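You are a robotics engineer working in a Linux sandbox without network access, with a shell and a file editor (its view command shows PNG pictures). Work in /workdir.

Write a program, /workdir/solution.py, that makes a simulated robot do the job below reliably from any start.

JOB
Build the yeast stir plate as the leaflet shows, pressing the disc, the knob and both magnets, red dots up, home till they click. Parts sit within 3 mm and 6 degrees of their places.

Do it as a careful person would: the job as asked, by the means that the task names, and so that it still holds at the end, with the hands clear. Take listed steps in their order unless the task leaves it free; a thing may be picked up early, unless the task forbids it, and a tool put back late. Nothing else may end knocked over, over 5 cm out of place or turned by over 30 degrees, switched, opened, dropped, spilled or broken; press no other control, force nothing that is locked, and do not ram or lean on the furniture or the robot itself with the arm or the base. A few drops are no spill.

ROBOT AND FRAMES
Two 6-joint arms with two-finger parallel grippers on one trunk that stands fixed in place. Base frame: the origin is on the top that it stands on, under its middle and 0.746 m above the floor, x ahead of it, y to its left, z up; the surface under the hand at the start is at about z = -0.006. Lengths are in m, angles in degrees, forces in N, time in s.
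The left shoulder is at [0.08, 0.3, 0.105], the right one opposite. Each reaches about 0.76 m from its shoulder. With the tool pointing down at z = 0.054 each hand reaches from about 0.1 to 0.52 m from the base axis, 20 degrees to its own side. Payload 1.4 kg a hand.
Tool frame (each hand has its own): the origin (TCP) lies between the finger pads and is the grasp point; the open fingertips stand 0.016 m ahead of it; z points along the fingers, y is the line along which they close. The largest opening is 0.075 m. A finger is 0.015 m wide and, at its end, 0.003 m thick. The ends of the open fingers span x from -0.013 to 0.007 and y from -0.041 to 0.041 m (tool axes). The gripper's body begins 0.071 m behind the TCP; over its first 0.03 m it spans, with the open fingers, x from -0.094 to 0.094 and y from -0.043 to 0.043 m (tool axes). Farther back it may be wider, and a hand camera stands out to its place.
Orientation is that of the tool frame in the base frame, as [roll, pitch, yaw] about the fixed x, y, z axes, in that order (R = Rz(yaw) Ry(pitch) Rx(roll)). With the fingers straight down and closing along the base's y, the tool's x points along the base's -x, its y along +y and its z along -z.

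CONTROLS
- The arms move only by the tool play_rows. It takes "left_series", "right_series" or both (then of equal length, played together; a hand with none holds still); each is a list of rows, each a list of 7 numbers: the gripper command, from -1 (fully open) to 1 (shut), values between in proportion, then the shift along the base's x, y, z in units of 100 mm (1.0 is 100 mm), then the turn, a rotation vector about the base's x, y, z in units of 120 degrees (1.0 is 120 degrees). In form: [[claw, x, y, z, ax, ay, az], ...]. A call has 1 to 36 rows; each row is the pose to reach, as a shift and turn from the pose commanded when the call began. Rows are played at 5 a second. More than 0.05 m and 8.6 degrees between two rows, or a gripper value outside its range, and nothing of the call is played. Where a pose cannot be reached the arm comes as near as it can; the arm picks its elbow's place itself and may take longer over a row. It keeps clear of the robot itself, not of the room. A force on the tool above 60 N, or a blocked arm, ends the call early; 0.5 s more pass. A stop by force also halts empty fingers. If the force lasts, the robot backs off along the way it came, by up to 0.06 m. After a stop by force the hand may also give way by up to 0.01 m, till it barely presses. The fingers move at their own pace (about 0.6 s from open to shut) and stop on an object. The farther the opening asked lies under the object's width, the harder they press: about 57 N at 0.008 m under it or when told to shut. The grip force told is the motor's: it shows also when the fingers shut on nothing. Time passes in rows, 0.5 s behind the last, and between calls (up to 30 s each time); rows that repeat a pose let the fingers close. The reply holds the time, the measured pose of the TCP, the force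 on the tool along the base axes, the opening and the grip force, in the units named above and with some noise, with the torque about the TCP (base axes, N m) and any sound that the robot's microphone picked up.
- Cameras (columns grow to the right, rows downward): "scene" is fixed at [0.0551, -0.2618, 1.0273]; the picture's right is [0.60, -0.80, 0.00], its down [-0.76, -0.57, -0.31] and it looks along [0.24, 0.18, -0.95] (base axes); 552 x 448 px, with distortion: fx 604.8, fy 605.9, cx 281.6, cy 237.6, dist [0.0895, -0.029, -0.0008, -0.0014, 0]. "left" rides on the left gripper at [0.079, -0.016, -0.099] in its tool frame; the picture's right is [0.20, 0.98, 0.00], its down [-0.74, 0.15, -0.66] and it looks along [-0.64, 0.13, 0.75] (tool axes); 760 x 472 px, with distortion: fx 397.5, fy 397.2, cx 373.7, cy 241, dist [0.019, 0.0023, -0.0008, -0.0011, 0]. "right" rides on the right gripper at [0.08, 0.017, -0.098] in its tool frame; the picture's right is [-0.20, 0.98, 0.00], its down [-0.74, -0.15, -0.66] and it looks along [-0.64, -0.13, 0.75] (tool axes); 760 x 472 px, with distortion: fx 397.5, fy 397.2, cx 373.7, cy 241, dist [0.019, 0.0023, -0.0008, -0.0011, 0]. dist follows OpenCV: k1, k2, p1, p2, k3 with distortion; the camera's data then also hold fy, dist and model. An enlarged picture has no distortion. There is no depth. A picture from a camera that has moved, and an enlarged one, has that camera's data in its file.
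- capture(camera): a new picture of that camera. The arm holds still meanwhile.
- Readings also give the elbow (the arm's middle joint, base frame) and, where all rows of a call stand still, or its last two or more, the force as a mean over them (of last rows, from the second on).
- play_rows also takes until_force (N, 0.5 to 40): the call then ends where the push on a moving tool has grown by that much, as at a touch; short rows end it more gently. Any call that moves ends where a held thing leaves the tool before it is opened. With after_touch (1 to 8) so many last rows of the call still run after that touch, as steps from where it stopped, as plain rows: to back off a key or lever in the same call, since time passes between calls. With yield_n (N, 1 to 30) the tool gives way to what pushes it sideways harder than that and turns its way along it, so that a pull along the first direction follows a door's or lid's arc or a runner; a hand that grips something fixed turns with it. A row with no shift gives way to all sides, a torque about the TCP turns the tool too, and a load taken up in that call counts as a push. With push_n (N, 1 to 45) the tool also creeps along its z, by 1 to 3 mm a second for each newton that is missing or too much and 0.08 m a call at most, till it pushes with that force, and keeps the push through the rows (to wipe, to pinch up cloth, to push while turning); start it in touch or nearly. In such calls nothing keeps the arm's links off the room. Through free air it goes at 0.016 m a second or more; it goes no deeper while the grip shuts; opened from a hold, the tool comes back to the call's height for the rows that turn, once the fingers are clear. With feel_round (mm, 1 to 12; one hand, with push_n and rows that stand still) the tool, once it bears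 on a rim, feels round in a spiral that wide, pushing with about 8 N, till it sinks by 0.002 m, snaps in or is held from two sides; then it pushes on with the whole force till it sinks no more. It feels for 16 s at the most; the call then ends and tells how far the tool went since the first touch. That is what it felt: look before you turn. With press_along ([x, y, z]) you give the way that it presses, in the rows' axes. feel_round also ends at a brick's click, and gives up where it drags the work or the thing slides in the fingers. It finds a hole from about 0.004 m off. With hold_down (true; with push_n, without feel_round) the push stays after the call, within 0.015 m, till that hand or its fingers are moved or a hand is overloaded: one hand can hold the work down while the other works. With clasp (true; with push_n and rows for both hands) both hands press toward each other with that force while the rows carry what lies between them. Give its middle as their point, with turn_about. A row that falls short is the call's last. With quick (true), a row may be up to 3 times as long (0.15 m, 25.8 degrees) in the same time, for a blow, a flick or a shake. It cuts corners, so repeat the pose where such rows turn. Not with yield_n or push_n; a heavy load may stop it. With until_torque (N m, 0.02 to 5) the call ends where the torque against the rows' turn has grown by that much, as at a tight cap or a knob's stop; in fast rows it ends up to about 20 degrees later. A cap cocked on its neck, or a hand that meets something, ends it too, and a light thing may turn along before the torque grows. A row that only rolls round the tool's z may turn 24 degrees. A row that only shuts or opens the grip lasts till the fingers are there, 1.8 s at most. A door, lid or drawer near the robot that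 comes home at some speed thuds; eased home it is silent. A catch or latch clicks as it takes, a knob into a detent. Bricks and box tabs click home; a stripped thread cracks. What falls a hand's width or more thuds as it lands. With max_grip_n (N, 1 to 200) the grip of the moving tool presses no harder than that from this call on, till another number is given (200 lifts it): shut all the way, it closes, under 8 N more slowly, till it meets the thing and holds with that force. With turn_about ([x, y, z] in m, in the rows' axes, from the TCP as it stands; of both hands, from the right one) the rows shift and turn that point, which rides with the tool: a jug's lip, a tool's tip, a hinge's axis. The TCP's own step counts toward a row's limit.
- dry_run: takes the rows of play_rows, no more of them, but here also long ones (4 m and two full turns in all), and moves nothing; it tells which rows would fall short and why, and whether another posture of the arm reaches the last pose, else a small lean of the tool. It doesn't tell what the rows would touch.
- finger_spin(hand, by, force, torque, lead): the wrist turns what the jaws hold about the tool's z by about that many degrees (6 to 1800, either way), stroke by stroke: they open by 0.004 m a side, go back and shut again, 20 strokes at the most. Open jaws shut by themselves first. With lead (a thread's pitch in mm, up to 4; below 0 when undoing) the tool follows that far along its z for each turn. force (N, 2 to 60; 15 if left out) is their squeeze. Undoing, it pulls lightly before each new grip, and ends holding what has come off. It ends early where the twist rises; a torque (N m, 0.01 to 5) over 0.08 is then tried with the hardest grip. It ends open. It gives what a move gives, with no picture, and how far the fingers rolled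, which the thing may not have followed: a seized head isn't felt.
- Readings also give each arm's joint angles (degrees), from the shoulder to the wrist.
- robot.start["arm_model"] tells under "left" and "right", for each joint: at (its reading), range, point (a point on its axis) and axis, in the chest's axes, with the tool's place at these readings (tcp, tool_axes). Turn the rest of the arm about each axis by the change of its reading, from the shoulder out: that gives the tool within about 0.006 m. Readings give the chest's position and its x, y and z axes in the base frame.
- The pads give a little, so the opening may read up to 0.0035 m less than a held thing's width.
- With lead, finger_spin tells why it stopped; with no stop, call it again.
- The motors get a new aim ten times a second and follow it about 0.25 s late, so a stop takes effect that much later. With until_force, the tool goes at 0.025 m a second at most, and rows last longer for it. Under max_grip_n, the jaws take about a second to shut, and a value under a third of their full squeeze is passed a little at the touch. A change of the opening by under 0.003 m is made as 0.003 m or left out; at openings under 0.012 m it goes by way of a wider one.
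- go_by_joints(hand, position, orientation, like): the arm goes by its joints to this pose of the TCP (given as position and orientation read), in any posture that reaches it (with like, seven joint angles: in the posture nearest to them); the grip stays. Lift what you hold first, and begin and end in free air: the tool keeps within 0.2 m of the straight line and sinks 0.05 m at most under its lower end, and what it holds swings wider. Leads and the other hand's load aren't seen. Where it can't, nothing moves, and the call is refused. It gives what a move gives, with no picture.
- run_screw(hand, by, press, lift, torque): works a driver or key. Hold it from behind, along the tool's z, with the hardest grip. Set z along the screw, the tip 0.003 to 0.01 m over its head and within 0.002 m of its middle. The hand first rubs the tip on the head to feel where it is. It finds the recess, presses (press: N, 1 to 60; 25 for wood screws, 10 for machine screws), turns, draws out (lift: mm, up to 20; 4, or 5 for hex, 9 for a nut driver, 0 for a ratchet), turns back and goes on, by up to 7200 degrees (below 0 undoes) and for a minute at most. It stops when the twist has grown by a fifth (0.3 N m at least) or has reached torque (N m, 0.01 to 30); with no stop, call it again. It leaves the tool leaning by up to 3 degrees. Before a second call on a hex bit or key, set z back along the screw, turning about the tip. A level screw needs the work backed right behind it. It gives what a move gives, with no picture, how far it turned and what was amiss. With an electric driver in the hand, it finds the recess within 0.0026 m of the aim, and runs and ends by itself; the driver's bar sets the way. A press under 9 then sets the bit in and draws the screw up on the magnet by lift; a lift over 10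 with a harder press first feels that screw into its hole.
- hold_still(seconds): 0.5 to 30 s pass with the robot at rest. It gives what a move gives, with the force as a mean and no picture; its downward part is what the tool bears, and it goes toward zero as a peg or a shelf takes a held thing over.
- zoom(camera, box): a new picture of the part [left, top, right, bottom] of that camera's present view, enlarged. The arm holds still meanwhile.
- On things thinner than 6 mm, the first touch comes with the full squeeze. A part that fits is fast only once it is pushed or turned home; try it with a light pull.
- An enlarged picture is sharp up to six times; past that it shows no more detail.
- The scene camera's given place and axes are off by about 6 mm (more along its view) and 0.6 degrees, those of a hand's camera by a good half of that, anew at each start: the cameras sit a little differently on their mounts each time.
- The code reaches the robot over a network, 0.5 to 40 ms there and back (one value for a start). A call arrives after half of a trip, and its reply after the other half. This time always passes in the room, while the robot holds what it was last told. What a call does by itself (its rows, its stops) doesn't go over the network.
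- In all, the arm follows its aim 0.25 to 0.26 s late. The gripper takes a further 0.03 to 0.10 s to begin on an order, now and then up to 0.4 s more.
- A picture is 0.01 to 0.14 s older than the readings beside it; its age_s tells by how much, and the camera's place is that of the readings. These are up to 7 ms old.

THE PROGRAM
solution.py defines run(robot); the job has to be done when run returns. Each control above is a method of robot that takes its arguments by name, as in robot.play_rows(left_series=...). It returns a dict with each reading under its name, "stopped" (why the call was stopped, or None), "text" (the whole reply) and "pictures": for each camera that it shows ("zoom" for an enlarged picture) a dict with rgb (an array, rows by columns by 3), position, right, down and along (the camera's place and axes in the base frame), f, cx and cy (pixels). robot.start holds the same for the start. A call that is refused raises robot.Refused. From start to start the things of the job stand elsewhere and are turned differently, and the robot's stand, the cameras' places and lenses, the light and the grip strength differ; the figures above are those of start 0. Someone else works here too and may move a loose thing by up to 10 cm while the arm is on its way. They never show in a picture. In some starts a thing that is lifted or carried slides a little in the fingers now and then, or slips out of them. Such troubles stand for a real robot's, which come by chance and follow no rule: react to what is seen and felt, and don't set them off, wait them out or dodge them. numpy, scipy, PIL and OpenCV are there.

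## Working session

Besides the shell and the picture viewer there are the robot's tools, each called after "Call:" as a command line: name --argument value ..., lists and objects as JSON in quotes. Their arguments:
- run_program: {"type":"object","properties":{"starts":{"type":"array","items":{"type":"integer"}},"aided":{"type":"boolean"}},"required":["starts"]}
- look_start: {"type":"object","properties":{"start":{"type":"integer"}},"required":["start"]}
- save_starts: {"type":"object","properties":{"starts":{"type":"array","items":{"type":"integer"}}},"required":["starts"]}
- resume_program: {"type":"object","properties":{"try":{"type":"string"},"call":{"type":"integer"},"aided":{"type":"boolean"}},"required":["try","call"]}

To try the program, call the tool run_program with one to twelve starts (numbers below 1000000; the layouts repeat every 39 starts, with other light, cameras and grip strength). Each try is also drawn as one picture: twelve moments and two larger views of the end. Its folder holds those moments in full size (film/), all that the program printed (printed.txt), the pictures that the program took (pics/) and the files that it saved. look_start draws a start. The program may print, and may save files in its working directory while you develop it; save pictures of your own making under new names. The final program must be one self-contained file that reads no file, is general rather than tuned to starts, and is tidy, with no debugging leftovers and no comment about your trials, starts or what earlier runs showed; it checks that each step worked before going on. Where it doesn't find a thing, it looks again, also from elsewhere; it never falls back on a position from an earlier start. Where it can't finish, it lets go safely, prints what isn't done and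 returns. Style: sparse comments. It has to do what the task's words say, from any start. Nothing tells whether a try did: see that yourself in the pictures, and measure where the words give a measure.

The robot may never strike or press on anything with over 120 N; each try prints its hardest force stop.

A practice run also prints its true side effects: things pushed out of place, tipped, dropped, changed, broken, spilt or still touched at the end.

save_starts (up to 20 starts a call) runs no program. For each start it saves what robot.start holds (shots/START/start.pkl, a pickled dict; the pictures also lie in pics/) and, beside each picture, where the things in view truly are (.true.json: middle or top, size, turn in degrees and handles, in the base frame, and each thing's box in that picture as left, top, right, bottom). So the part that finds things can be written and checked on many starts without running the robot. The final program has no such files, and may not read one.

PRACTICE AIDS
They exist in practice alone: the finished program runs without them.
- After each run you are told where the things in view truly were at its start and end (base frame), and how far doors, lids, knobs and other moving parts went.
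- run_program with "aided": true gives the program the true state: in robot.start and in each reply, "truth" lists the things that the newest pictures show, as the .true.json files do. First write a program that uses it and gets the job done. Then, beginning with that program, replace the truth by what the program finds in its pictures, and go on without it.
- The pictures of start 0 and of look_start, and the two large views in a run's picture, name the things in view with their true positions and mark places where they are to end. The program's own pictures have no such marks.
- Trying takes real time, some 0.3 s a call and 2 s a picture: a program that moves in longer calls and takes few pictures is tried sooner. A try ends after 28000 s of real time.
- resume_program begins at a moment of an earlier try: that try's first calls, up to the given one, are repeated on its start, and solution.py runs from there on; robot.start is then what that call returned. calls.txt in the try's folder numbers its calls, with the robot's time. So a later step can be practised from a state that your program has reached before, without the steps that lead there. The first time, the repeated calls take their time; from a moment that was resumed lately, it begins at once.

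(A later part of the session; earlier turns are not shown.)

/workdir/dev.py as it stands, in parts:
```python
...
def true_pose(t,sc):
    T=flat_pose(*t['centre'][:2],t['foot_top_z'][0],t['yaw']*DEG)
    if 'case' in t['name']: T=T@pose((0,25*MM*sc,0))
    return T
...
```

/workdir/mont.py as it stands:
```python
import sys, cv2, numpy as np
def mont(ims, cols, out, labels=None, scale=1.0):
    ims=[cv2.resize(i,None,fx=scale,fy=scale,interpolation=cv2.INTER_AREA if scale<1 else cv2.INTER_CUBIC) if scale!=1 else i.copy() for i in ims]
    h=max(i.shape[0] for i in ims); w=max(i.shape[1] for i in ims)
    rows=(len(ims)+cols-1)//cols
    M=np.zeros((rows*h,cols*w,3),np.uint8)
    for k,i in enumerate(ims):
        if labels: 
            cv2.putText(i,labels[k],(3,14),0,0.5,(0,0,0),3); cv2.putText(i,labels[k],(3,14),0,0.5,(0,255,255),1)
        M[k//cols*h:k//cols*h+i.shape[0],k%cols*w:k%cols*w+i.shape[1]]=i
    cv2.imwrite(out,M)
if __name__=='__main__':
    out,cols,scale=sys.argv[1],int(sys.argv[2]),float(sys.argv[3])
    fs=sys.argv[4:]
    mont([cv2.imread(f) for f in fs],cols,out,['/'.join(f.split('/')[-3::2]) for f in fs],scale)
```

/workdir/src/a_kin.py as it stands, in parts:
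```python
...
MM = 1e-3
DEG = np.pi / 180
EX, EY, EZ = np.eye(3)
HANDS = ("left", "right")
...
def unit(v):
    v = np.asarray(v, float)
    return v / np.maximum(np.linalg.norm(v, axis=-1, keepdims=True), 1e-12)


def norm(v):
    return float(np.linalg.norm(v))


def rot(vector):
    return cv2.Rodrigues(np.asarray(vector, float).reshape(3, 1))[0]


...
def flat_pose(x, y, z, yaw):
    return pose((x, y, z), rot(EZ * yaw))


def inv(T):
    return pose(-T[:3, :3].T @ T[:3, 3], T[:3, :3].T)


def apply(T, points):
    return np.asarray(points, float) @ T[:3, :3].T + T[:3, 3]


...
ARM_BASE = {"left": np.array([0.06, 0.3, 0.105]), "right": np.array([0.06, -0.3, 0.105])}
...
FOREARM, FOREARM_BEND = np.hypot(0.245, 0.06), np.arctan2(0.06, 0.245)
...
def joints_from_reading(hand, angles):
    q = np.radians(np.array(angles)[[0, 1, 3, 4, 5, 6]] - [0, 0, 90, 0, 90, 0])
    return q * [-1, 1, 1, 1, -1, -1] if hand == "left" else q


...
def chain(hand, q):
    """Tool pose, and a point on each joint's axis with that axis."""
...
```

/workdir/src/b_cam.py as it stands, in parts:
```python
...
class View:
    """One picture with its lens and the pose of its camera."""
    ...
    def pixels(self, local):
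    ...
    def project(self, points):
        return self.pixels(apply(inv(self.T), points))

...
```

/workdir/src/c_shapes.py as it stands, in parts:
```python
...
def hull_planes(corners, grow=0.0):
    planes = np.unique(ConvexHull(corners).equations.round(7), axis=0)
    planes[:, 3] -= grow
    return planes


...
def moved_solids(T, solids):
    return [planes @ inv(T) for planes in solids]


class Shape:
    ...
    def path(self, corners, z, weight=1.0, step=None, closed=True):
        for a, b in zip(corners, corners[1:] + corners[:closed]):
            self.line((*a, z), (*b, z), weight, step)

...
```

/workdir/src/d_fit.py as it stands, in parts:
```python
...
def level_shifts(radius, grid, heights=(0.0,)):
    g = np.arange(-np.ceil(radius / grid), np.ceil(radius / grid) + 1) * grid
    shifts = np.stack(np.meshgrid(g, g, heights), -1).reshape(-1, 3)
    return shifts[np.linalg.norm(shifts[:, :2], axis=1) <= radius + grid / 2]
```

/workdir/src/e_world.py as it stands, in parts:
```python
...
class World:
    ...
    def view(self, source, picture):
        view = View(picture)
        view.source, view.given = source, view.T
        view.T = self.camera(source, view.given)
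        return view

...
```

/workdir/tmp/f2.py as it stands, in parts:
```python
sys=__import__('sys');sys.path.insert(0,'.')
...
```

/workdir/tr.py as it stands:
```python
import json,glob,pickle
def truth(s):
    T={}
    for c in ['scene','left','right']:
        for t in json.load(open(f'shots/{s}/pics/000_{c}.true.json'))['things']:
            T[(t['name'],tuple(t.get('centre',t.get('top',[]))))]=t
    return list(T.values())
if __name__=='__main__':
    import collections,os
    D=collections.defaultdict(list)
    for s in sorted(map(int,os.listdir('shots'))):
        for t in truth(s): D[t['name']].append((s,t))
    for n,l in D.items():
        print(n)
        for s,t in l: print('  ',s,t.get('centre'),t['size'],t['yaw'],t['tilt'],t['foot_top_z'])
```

View /workdir/runs/008_start6/film.png

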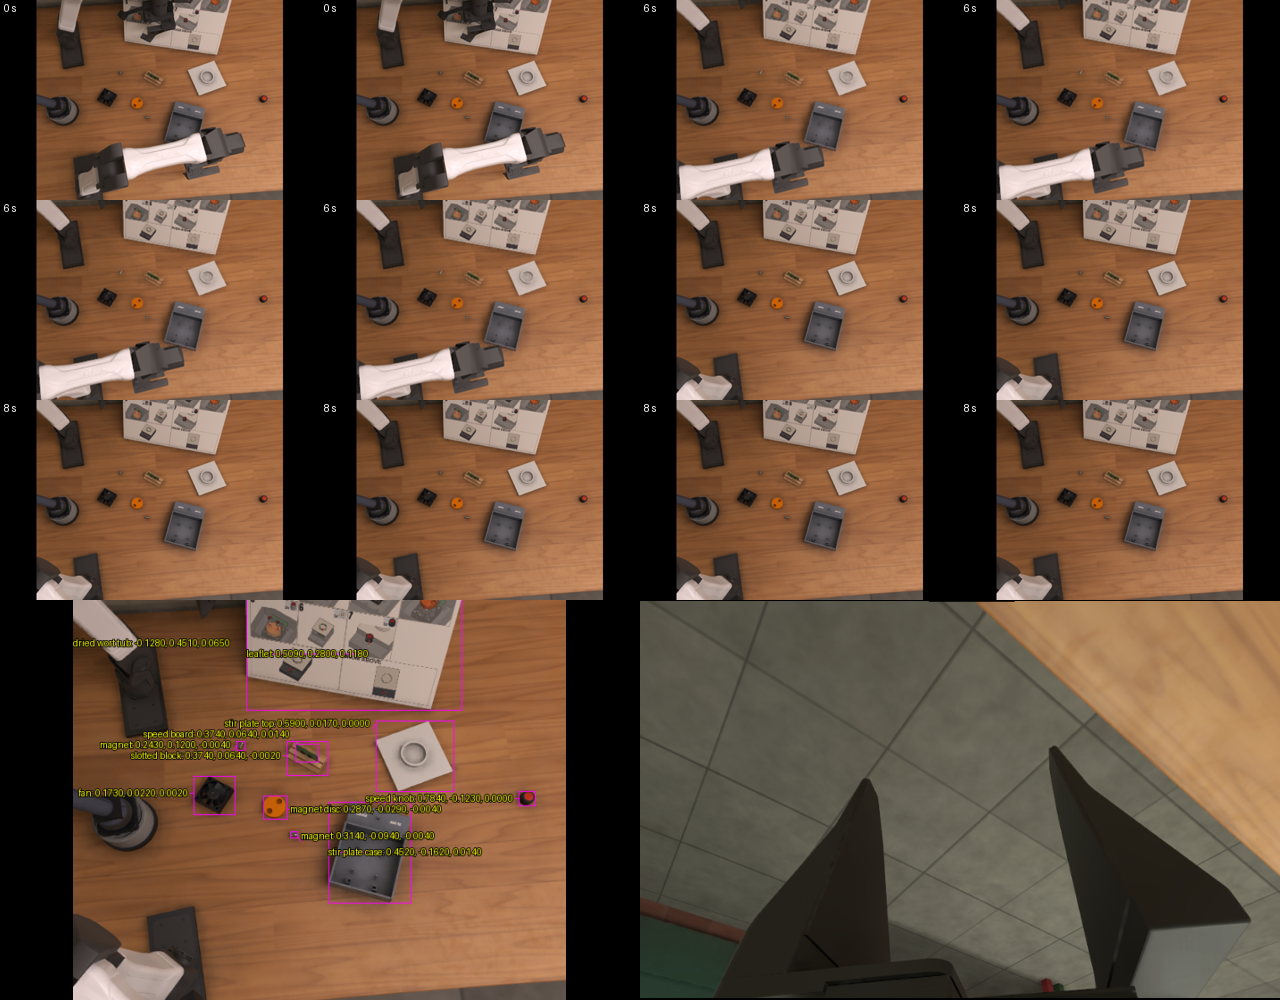

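View /workdir/runs/008_start8/film.png

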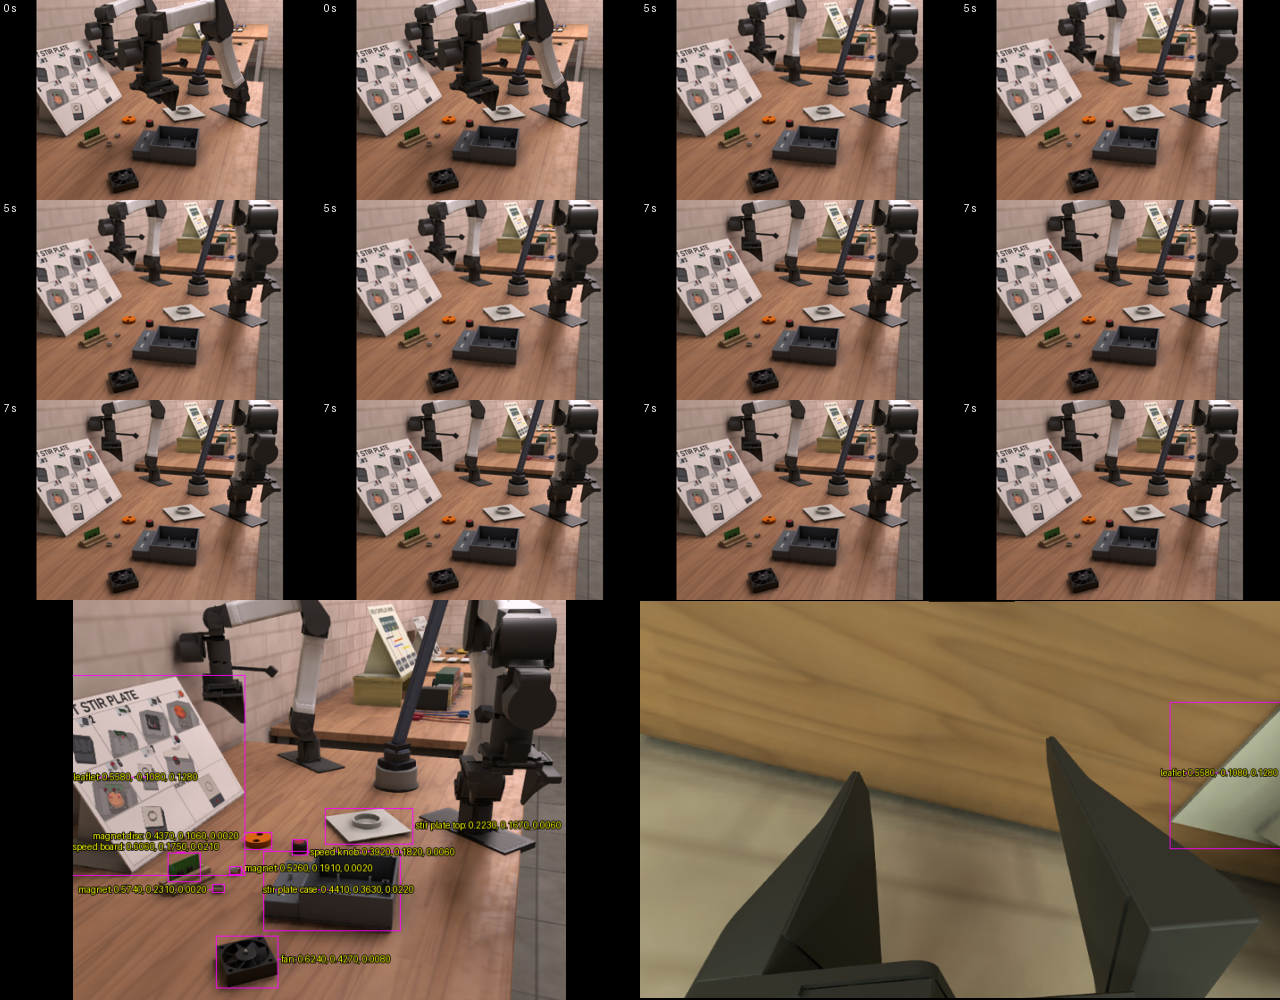

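```bash
cd /workdir; python - <<'E'
import pickle
for s in (6,8):
    L=pickle.load(open(f'runs/008_start{s}/log.pkl','rb'))
    for l in L:
        if l[0]=='move': print(s,l[1],l[3][l[1]+'_position'],l[3][l[1]+'_elbow'],l[3][l[1]+'_force'],[x[:200] for x in l[3]['text'].split('\n') if not x.startswith(('left','right','chest','clock'))])
E
```

```text
6 left [0.2353, 0.2619, 0.1346] [0.033, 0.3061, 0.365] [1.3, 0.5, 0.2] []
6 left [0.2142, 0.3822, 0.1365] [0.033, 0.286, 0.3641] [1.4, -5.9, -0.9] ['the left forearm leant on something, up to 52 N', 'hardest press of base, trunk or arm so far: 48 N', 'stops so far: 1', 'stopped in row 9 (left hand): the arm was blocked; the commanded pose is now the measured one']
6 right [0.2406, -0.2976, 0.1336] [0.0332, -0.3002, 0.3652] [2.5, 0.0, 2.4] ['the left forearm leant on something, up to 9 N', 'hardest press of base, trunk or arm so far: 48 N', 'stops so far: 1']
6 right [0.1766, -0.4375, 0.1351] [0.041, -0.2779, 0.3638] [0.8, -0.4, 0.5] ['the left forearm leant on something, up to 9 N', 'hardest press of base, trunk or arm so far: 48 N', 'stops so far: 1']
8 left [0.2402, 0.2985, 0.1352] [0.034, 0.3001, 0.365] [2.1, -0.2, 0.7] []
8 left [0.1753, 0.438, 0.1351] [0.0418, 0.278, 0.3649] [2.2, 3.2, 2.3] []
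8 right [0.2366, -0.2643, 0.1348] [0.033, -0.305, 0.3651] [0.5, 0.1, 0.8] []
8 right [0.2166, -0.3856, 0.1351] [0.0339, -0.2861, 0.364] [-0.8, 0.9, -0.5] ['the right forearm leant on something, up to 25 N', 'stops so far: 1', 'stopped in row 7 (right hand): the arm was blocked; the commanded pose is now the measured one']
```

```bash
cd /workdir && cat > src/f_room.py <<'E'


# --------------------------------------------------------------- clearance

ROOMY = 30 * MM
FINGER_SECTIONS = np.array([(16.4, -6, 2.5), (10, -13, 4), (-2, -25, 7), (-17, -42, 16), (-24, -50, 20), (-40, -88, 27)])


def box_corners(x0, x1, y0, y1, z0, z1):
    return np.array([(x, y, z) for x in (x0, x1) for y in (y0, y1) for z in (z0, z1)], float)


def post_corners(x, y, radius, top):
    a = np.arange(10) * np.pi / 5
    return np.array([(x + radius * np.cos(b), y + radius * np.sin(b), z) for b in a for z in (-0.02, top)])


def finger_balls():
    """Balls (x, y, z, radius) over one finger's skin, with y from its inner face."""
    balls = []
    for z in (16.4, 13.5, 10.5, 7.5, 4.5, 1.5, -2, -5.5, -9, -13, -17, -21, -25, -30, -35, -40):
        back, thick = (np.interp(-z, -FINGER_SECTIONS[:, 0], FINGER_SECTIONS[:, k]) for k in (1, 2))
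        radius = (16.4 - z) / 20
        for x in np.linspace(back, 7, 5):
            balls.append((x, thick * (0.5 if x == back else 1), z, radius))
        balls += [(back, 0, z, radius), (7, 0, z, radius)]
    return np.array(balls) * MM


FINGER_BALLS = finger_balls()
PALM_BALLS = np.array([(x, y, -58, 22) for x in (-74, -42, -10) for y in (-30, 0, 30)]
                      + [(-44, 0, z, 36) for z in (-95, -130)]) * MM


def hand_balls(hand, opening):
    """Balls that cover the gripper and its camera, in the tool's frame."""
    finger = FINGER_BALLS + [0, opening / 2, 0, 0]
    side = 18 if hand == "right" else -18
    camera = [(87, side, -107, 19)] + [(x, side / 2, -116, 13) for x in (5, 25, 45, 65)]
    return np.vstack([finger, finger * [1, -1, 1, 1], PALM_BALLS, np.array(camera) * MM])


def link_balls(hand, q):
    """Balls that cover the upper arm (the first six), the forearm and the wrist, in the base frame."""
    _, (_, shoulder, elbow, knuckle, wrist, _), axes = chain(hand, q)
    crook = elbow + 0.06 * rot(-axes[2] * (np.pi / 2 - FOREARM_BEND)) @ unit(knuckle - elbow)
    balls = [(*(shoulder + t * (elbow - shoulder)), 0.042) for t in np.linspace(0, 1, 6)]
    balls += [(*(crook + t * (knuckle - crook)), 0.045) for t in np.linspace(0, 1, 6)]
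    return np.array(balls + [(*wrist, 0.04), (*(wrist - 0.04 * axes[4]), 0.04)])


def moved_balls(T, balls):
    return np.column_stack([apply(T, balls[:, :3]), balls[:, 3]])


def hand_solids(T, opening, grow):
    """Convex solids round the fingers and the palm, to tell what they hide."""
    solids = [box_corners(-90, 9, -50, 50, -90, -42) * MM]
    for a in (-1, 1):
        for sections in (FINGER_SECTIONS[:3], FINGER_SECTIONS[2:5], FINGER_SECTIONS[4:]):
            solids.append([(x * MM, a * (opening / 2 + y * MM), z * MM)
                           for z, back, thick in sections for x, y in ((back, 0), (7, 0), (7, thick), (back / 2, thick))])
        solids.append(box_corners(-0.088, 0.008, a * opening / 2, a * (opening / 2 + 0.03), -0.075, -0.04))
    return moved_solids(T, [hull_planes(np.array(corners), grow) for corners in solids])


def arm_solids(hand, q, opening):
    """Convex solids round a whole arm."""
    T = chain(hand, q)[0]
    links, gripper = link_balls(hand, q), moved_balls(T, hand_balls(hand, opening))
    spikes = np.vstack([np.eye(3), -np.eye(3), unit(box_corners(-1, 1, -1, 1, -1, 1))]) * 1.15
    groups = [links[[0, 5]], links[[5, 6]], links[[6, 11]], links[11:], gripper[-7:-5], gripper[-5:]]
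    return [(g[:, None, :3] + g[:, None, 3:] * spikes).reshape(-1, 3) for g in groups] \
        + [np.vstack([gripper[:-16, :3], apply(T, box_corners(-0.092, 0.008, -0.065, 0.065, -0.08, -0.04))])]


class Obstacle:
    """Convex solids to keep a margin from."""

    def __init__(self, corners, margin, solids=None):
        self.solids = solids or [hull_planes(corners)]
        self.planes = np.concatenate(self.solids)
        self.first = np.cumsum([0] + [len(s) for s in self.solids[:-1]])
        self.margin = margin
        self.middle, self.half = (corners.max(0) + corners.min(0)) / 2, np.ptp(corners, axis=0) / 2

    def clearance(self, balls, least=ROOMY):
        near = balls[(np.abs(balls[:, :3] - self.middle) - self.half).max(1) - balls[:, 3] < least + self.margin]
        if not len(near):
            return least
        heights = np.maximum.reduceat(near[:, :3] @ self.planes[:, :3].T + self.planes[:, 3], self.first, axis=1)
        return min(float((heights.min(1) - near[:, 3]).min()) - self.margin, least)


def clearance(obstacles, balls, least=ROOMY):
    for obstacle in obstacles:
        least = obstacle.clearance(balls, least)
    return least


def stand_obstacles():
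    """The arms' feet and the foot of the camera's pole."""
    obstacles = [Obstacle(post_corners(0, 0, 0.055, 0.1), 5 * MM), Obstacle(post_corners(0, 0, 0.05, 0.6), 10 * MM)]
    for x, y, _ in ARM_BASE.values():
        obstacles.append(Obstacle(box_corners(x - 0.04, x + 0.04, y - 0.102, y + 0.102, -0.02, 0.024), 3 * MM))
        obstacles.append(Obstacle(post_corners(x, y, 0.05, 0.15), 15 * MM))
    return obstacles
E
cat > tmp/k3.py <<'E'
import sys; sys.path.insert(0,'/workdir')
from dev import *
ims=[]
def dr(p,r):
    V=View(p);im=np.ascontiguousarray((255*(V.rgb[...,::-1]/255.)**0.6).astype(np.uint8))
    for h in HANDS:
        q=joints_from_reading(h,r[h+'_joint angles']);T=chain(h,q)[0]
        B=np.vstack([link_balls(h,q),moved_balls(T,hand_balls(h,r[h+'_grip_width']))])
        for b,u in zip(B,V.project(B[:,:3])):
            cv2.circle(im,tuple(int(x) for x in u),int(b[3]*V.focal[0]/norm(b[:3]-V.T[:3,3])),(0,255,0),1)
    for c in (post_corners(0,0,0.055,0.1),post_corners(0,0,0.05,0.6),box_corners(0.02,0.1,.198,.402,0,.024),box_corners(0.02,0.1,-.198,-.402,0,.024)):
        for u in V.project(c): cv2.circle(im,tuple(int(x) for x in u),2,(0,0,255),-1)
    return im
L=pickle.load(open('runs/004_start8/log.pkl','rb'))
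for l in L:
    if l[0]=='pic' and l[2]=='scene': ims.append(dr(l[3],l[4]))
ims=ims[:4]
for s in (8,1,4,2):
    r=pickle.load(open(f'shots/{s}/start.pkl','rb'));ims.append(dr(r['pictures']['scene'],r))
L=[l for l in pickle.load(open('runs/008_start8/log.pkl','rb')) if l[0]=='pic']
for k in (2,3,5,6): ims.append(dr(L[k][3],L[k][4]))
mont(ims,4,'tmp/a.png',scale=0.9)
E
python tmp/k3.py
```

```text
(no output)
```

View /workdir/tmp/a.png

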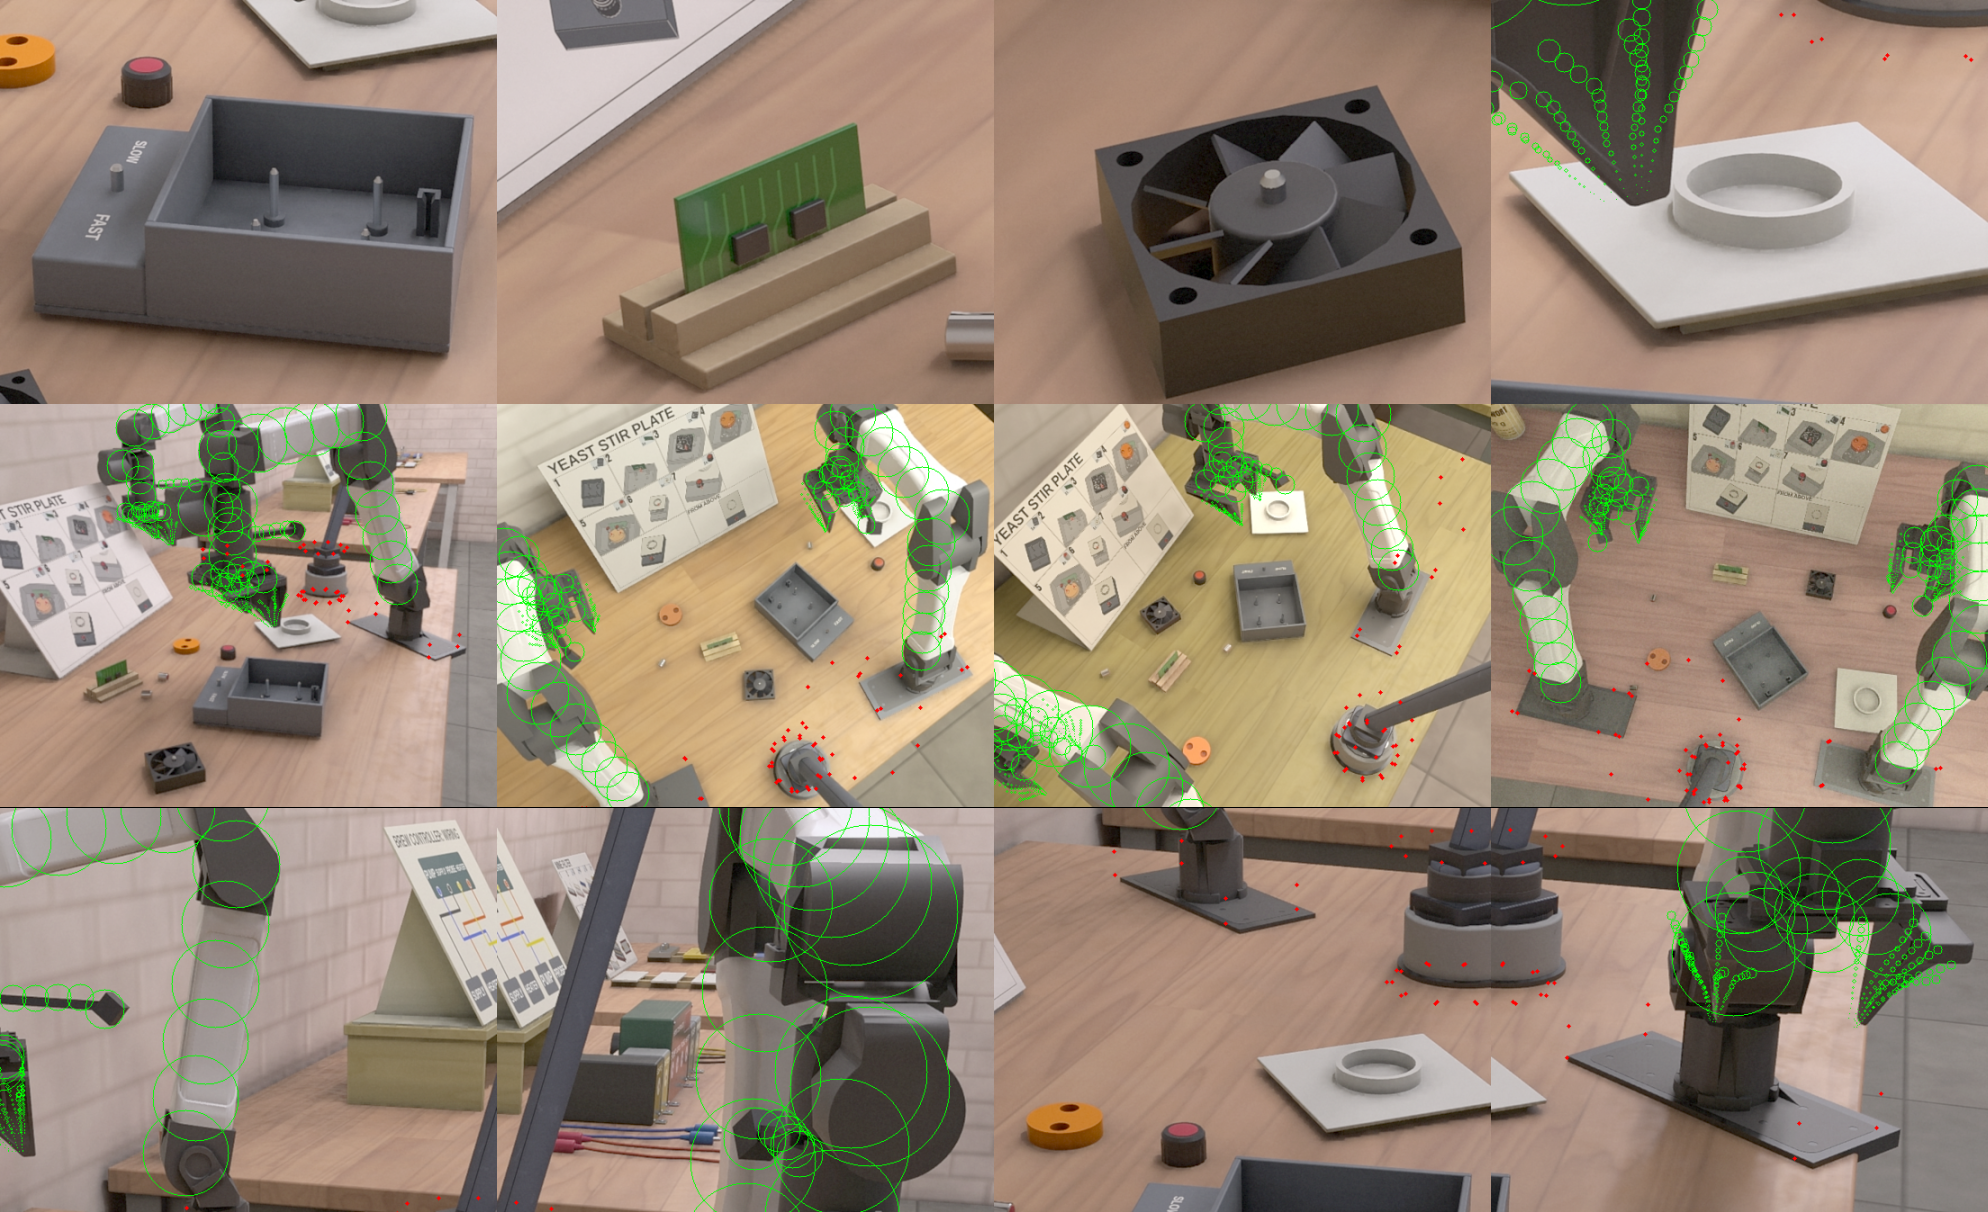

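Call:
save_starts --starts '[39,40,41,42,43,44,45,46,47,48,49,50,51,52,53,54,55,56,57,58]'

```text
shots/39: start.pkl, pics/000_scene.true.json, pics/000_right.true.json, pics/000_left.true.json
shots/40: start.pkl, pics/000_scene.true.json, pics/000_right.true.json, pics/000_left.true.json
shots/41: start.pkl, pics/000_scene.true.json, pics/000_right.true.json, pics/000_left.true.json
shots/42: start.pkl, pics/000_scene.true.json, pics/000_right.true.json, pics/000_left.true.json
shots/43: start.pkl, pics/000_scene.true.json, pics/000_right.true.json, pics/000_left.true.json
shots/44: start.pkl, pics/000_scene.true.json, pics/000_right.true.json, pics/000_left.true.json
shots/45: start.pkl, pics/000_scene.true.json, pics/000_right.true.json, pics/000_left.true.json
shots/46: start.pkl, pics/000_scene.true.json, pics/000_right.true.json, pics/000_left.true.json
shots/47: start.pkl, pics/000_scene.true.json, pics/000_right.true.json, pics/000_left.true.json
shots/48: start.pkl, pics/000_scene.true.json, pics/000_right.true.json, pics/000_left.true.json
shots/49: start.pkl, pics/000_scene.true.json, pics/000_right.true.json, pics/000_left.true.json
shots/50: start.pkl, pics/000_scene.true.json, pics/000_right.true.json, pics/000_left.true.json
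shots/51: start.pkl, pics/000_scene.true.json, pics/000_right.true.json, pics/000_left.true.json
shots/52: start.pkl, pics/000_scene.true.json, pics/000_right.true.json, pics/000_left.true.json
shots/53: start.pkl, pics/000_scene.true.json, pics/000_right.true.json, pics/000_left.true.json
shots/54: start.pkl, pics/000_scene.true.json, pics/000_right.true.json, pics/000_left.true.json
shots/55: start.pkl, pics/000_scene.true.json, pics/000_right.true.json, pics/000_left.true.json
shots/56: start.pkl, pics/000_scene.true.json, pics/000_right.true.json, pics/000_left.true.json
shots/57: start.pkl, pics/000_scene.true.json, pics/000_right.true.json, pics/000_left.true.json
shots/58: start.pkl, pics/000_scene.true.json, pics/000_right.true.json, pics/000_left.true.json
```

```bash
cd /workdir && cat > tmp/k4.py <<'E'
import sys; sys.path.insert(0,'/workdir')
from dev import *
import tr
ims=[]
for s in (1,7):
    if s==1: p=[l for l in pickle.load(open('runs/005_start1/log.pkl','rb')) if l[0]=='pic']
    r=pickle.load(open(f'shots/{s}/start.pkl','rb'));V=View(r['pictures']['scene'])
    t=[t for t in tr.truth(s) if t['name']=='leaflet'][0];T=true_pose(t,1);w,d,h=t['size']
    u,v=np.meshgrid(np.linspace(-.6,.6,721),np.linspace(1.1,-.1,601))
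    P=apply(T,np.stack([u*w,-d/2+v*d,v*h],-1))
    ims.append(cv2.remap(V.rgb[...,::-1].copy(),V.project(P).astype(np.float32),None,cv2.INTER_CUBIC))
mont(ims,2,'tmp/b.png')
E
python tmp/k4.py; python mont.py tmp/a.png 5 0.7 $(for i in $(seq 39 58); do echo shots/$i/pics/000_scene.png; done)
```

```text
(no output)
```

View /workdir/tmp/a.png

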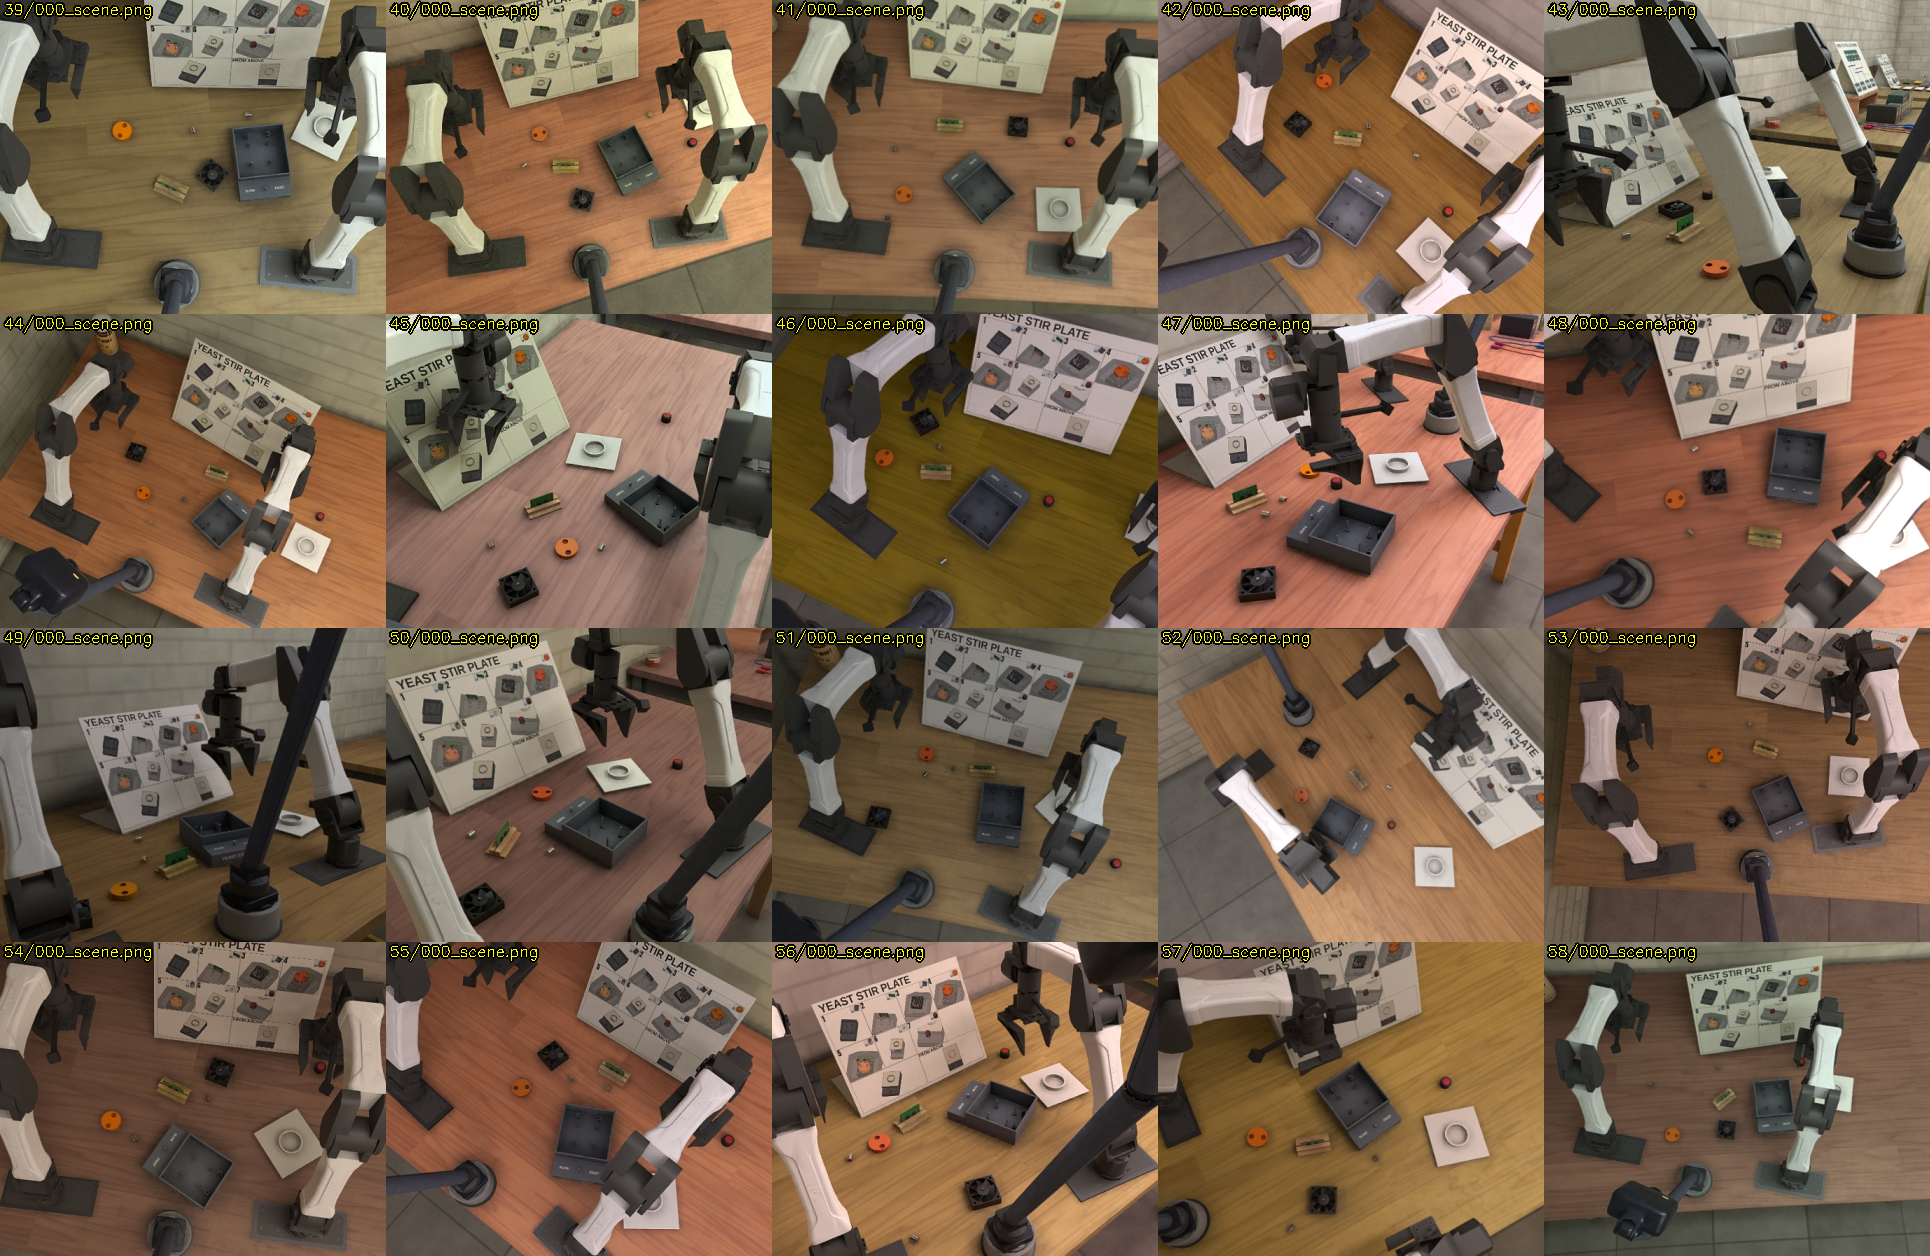

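View /workdir/tmp/b.png

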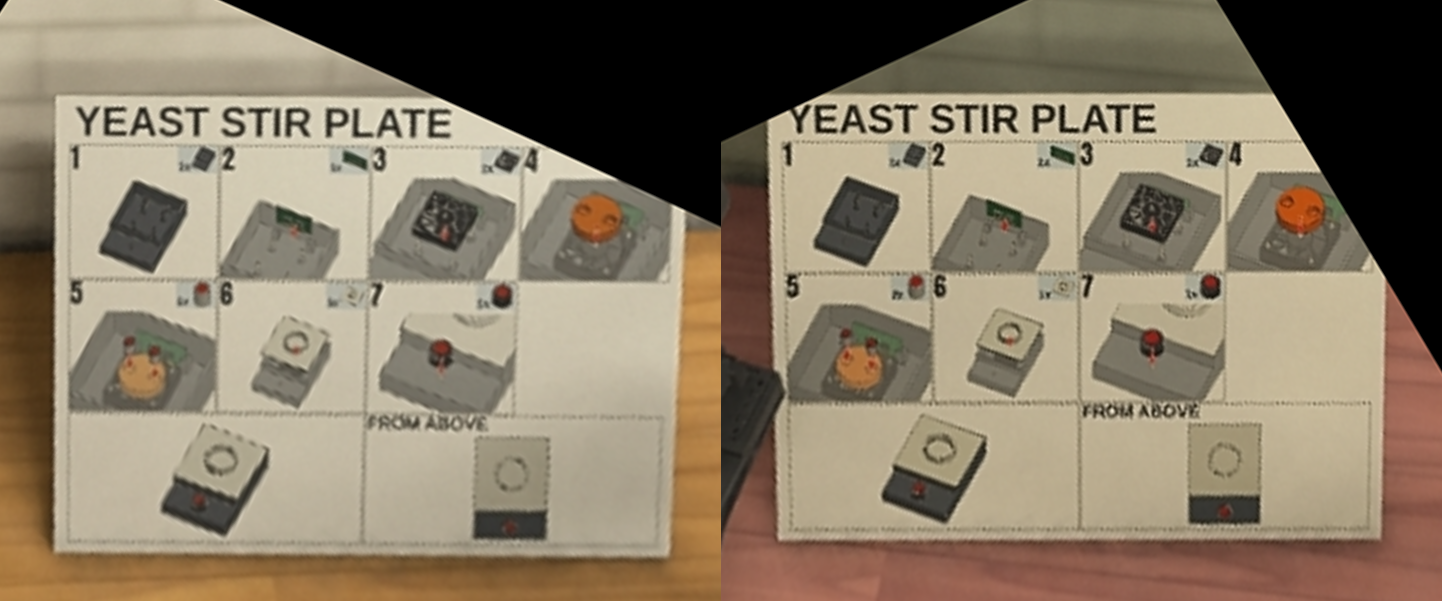

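```bash
cd /workdir && cat > tmp/k4.py <<'E'
import sys; sys.path.insert(0,'/workdir')
from dev import *
im=cv2.imread('tmp/b.png')
src=np.float32([(56,96),(690,96),(668,555),(55,551)]);H=cv2.getPerspectiveTransform(src,np.float32([(0,0),(600,0),(600,450),(0,450)]))
a=cv2.warpPerspective(im,H,(600,450)).min(2).astype(float)
m=cv2.dilate((a<3).astype(np.uint8)*(np.arange(600)>400).astype(np.uint8)*(np.arange(450)<110)[:,None].astype(np.uint8),np.ones((7,7)))>0
a[m]=165
t=cv2.resize(a,(20,15),interpolation=cv2.INTER_AREA)
p=np.array([np.median(np.sort(t[max(i-1,0):i+2].ravel())[-12:]) for i in range(15)])[:,None]
for row in np.clip(np.round(t/160*9),0,9).astype(int): print(''.join(map(str,row)))
E
python tmp/k4.py
```

```text
98889887999878999999
99998899988999999999
99998999999999899999
99449988999645885368
97459966697646875358
99689777797667965568
89997899999999699999
97568998999889999999
86546997799647899999
76556986898666799999
88888999998877999888
99998789999998778888
99996779999998768888
99973489998887558888
99998788888887558888
```

```bash
cd /workdir && sed -i 's/(\*(wrist - 0.04 \* axes\[4\]), 0.04)/(*(wrist - 0.05 * axes[4]), 0.04)/; s/-0.02, 0.024), 3 \* MM/-0.02, 0.012), 3 * MM/' src/f_room.py && cat > src/g_leaflet.py <<'E'


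# ------------------------------------------------------------- the leaflet

LEAFLET_PRINT = np.array([[int(c) for c in row] for row in """
    86666666776666899999 88888888888888888888 99669899789966899778 99449988996645875358 97459966697646865358
    99689777797667965568 88887899998999699999 97568998998889999999 86546997798647899999 76556986898666799999
    88888999998877999999 99998789999998778999 99996679999998768999 99973489999997558999 99998789999997558999
    """.split()], float)
LEAFLET_RUN, LEAFLET_RISE, LEAFLET_DEPTH = 0.39, 0.61, 0.458


def open_mask(view, hulls):
    """Pixels that none of the hulls, each given by its corners, covers."""
    mask = np.ones(view.rgb.shape[:2], np.uint8)
    for corners in hulls:
        ahead = corners[(corners - view.T[:3, 3]) @ view.T[:3, 2] > 0.01]
        if len(ahead) > 2:
            cv2.fillConvexPoly(mask, cv2.convexHull(view.project(ahead).astype(np.int32)), 0)
    return mask


def leaflet_corners(x, y, yaw, width):
    profile = ((0, -0.05), (0, 0.02), (LEAFLET_RUN, LEAFLET_RISE + 0.02), (LEAFLET_DEPTH, LEAFLET_RISE),
               (LEAFLET_DEPTH, -0.05))
    return apply(flat_pose(x, y, 0, yaw), width * np.array([(a, *p) for a in (-0.5, 0.5) for p in profile]))


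def find_leaflet(view, mask):
    """Middle of the lower edge (x, y), yaw and width of the leaflet, and how well its print matches."""
    shades = np.pad(LEAFLET_PRINT, ((0, 1), (1, 1)), constant_values=3)
    rows, columns = np.indices(shades.shape).reshape(2, -1)
    used = (rows > 8) | (columns % 21 > 0)
    up, shades = 1 - (rows[used] + 0.5) / 15, shades.ravel()[used]
    face = np.column_stack([(columns[used] - 10.5) / 20, up * LEAFLET_RUN, up * LEAFLET_RISE])
    paper = view.rgb.min(2).astype(np.float32)
    per_m = view.focal[0] / norm(view.T[:3, 3] - [0.58, 0, 0.1])

    def match(image, places, yaw, width):
        local = apply(inv(view.T), face * width @ rot(EZ * yaw).T) + (places @ view.T[:2, :3])[:, None]
        sampled = cv2.remap(image, view.pixels(local.astype(np.float32)).astype(np.float32), None, cv2.INTER_LINEAR)
        seen, weight = sampled[..., 0], sampled[..., 1]
        count = weight.sum(1, keepdims=True) + 1e-6
        a, b = (v - (v * weight).sum(1, keepdims=True) / count for v in (seen, shades))
        spread = np.sqrt(((a * a + 30) * weight).sum(1) * (b * b * weight).sum(1)) + 1e-6
        return (a * b * weight).sum(1) / spread * np.minimum(count[:, 0] / 150, 1) ** 0.5

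    coarse, fine = (np.dstack([cv2.GaussianBlur(paper, (0, 0), blur * per_m), mask]) for blur in (9 * MM, 5 * MM))
    places = level_shifts(0.5, 0.018)[:, :2] * [1, 1.1] + [0.45, 0]
    places = places[(places[:, 0] > 0.2) & (places[:, 0] < 0.8)]
    guesses = []
    for yaw in np.radians(np.arange(-210, 31, 6)):
        scores = match(coarse, places, yaw, 0.415)
        guesses.append((scores.max(), *places[scores.argmax()], yaw, 0.415))

    def misfit(v):
        return -match(fine, v[None, :2], v[2], v[3])[0] + 10 * (v[3] - 0.415) ** 2

    steps = np.vstack([np.zeros(4), np.diag([0.01, 0.01, 0.05, 0.015])])
    best = min((optimize.minimize(misfit, guess[1:], method="Nelder-Mead", options=dict(
        initial_simplex=guess[1:] + steps, xatol=1e-3, fatol=1e-3)) for guess in sorted(guesses)[-6:]),
        key=lambda result: result.fun)
    return best.x, -best.fun
E
cat > tmp/k5.py <<'E'
import sys; sys.path.insert(0,'/workdir')
from dev import *
import tr
acc=[];
for s in [*range(20),*range(39,59)]:
    r=pickle.load(open(f'shots/{s}/start.pkl','rb'));V=View(r['pictures']['scene'])
    H=[c for h in HANDS for c in arm_solids(h,joints_from_reading(h,r[h+'_joint angles']),0.075)]
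    m=open_mask(V,H);t0=time.time();x,sc=find_leaflet(V,m)
    t=[t for t in tr.truth(s) if t['name']=='leaflet'][0];T=true_pose(t,1);w,d,h=t['size']
    e=apply(inv(T),[x[0],x[1],0])+[0,d/2,0]
    print(s,round(sc,2),e*1000,round(x[2]/DEG-t['yaw'],1),round((x[3]-w)*1000),round(time.time()-t0,1))
    u,v=np.meshgrid((np.arange(200)+.5)/200-.5,1-(np.arange(150)+.5)/150)
    uv=V.project(apply(flat_pose(x[0],x[1],0,x[2]),x[3]*np.stack([u,v*LEAFLET_RUN,v*LEAFLET_RISE],-1))).astype(np.float32)
    a=cv2.remap(V.rgb.min(2).astype(np.float32),uv,None,1);k=cv2.remap(m,uv,None,0)>0
    a/=np.percentile(a[k],75);a[~k]=np.nan;acc.append(a)
a=np.nanmean(acc,0);cv2.imwrite('tmp/b.png',cv2.resize(a*200,None,fx=3,fy=3))
for row in np.clip(np.round(cv2.resize(a,(20,15),interpolation=cv2.INTER_AREA)*9),0,9).astype(int): print(''.join(map(str,row)),end=' ')
E
python tmp/k5.py
```

```text
0 0.82 [-16.14  -2.05   6.  ] 0.5 -8 1.5
1 0.9 [-1.09 -8.72  8.  ] -0.6 -3 1.5
2 0.86 [-2.58 -3.1   6.  ] -0.8 -7 1.4
3 0.9 [ 5.18 -3.21  3.  ] -0.2 -1 1.4
4 0.87 [3.39 7.35 5.  ] -0.9 -7 1.5
5 0.87 [-5.5  -1.26  2.  ] 0.1 -14 1.6
6 0.85 [13.08  5.87  9.  ] -0.1 2 1.7
7 0.86 [-1.29  4.96  0.  ] 0.4 -3 1.7
8 0.86 [ -4.59 -13.85   4.  ] -0.2 -6 1.8
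9 0.93 [-2.5  -0.54  4.  ] 0.0 1 1.6
10 0.84 [-8.96 -9.12  1.  ] 0.2 -3 1.6
11 0.89 [11.7  -3.68  5.  ] 0.0 -6 1.6
12 0.9 [ 9.56 -1.8   7.  ] 0.8 -13 1.5
13 0.93 [-9.65 -3.27  3.  ] -0.9 -5 1.6
14 0.86 [ -1.16 -13.51   6.  ] 0.1 -12 1.6
15 0.88 [-16.89   1.18   3.  ] -0.2 5 1.6
16 0.91 [3.6  6.22 9.  ] 0.4 -4 1.6
17 0.89 [-19.16   3.85   4.  ] 0.2 -5 1.6
18 0.77 [21.55 -0.73  6.  ] 0.3 1 1.6
19 0.92 [-1.13  0.58  5.  ] -0.7 -6 1.6
39 0.92 [ -2.63 -15.51   6.  ] 0.0 -5 1.7
40 0.91 [-17.25 -10.87   8.  ] -0.3 -9 1.5
41 0.92 [-8.66  0.14  6.  ] -0.3 0 1.6
42 0.9 [  0.36 -10.21   3.  ] 0.4 -13 1.6
43 0.85 [17.2  31.57  5.  ] -0.4 8 1.5
44 0.86 [1.88 5.83 2.  ] 0.3 -14 1.5
45 0.63 [-9.72 -5.44  9.  ] -0.5 -9 1.6
46 0.93 [-5.82 12.11  0.  ] -0.2 -1 1.7
47 0.69 [-26.89  -0.75   4.  ] -1.5 -10 1.5
48 0.91 [ 7.53 -3.32  4.  ] 0.4 -1 1.7
49 0.84 [22.75 20.7   1.  ] -0.0 4 1.6
50 0.87 [ 1.98 10.28  5.  ] -1.5 -7 1.7
51 0.89 [-3.66 -2.83  7.  ] 0.5 -5 1.6
52 0.92 [-6.2   5.56  3.  ] 0.4 -7 1.4
53 0.88 [-3.48 -4.16  6.  ] 0.7 -17 1.6
54 0.83 [-7.75 -6.29  3.  ] 0.3 -8 1.6
55 0.85 [-3.84 -5.35  9.  ] -1.1 -10 1.7
56 0.89 [ -9.1  -15.01   4.  ] -0.4 -4 1.7
57 0.88 [-6.4  13.26  6.  ] -1.2 -2 1.6
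58 0.85 [-7.24  8.79  5.  ] 0.1 -15 1.5
87778777888789999999 88888798988999899998 89898899989989898888 98449987999635785256 96359865697535765356 98589666696666865567 79997799988999699999 96568997899788899999 75445886788646789999 65445875887656689989 87778888887766888888 89997778888887668888 89985668888887668888 89963488888887458888 88887688877777557777 [ WARN:0@64.031] global loadsave.cpp:1063 imwrite_ Unsupported depth image for selected encoder is fallbacked to CV_8U.
```

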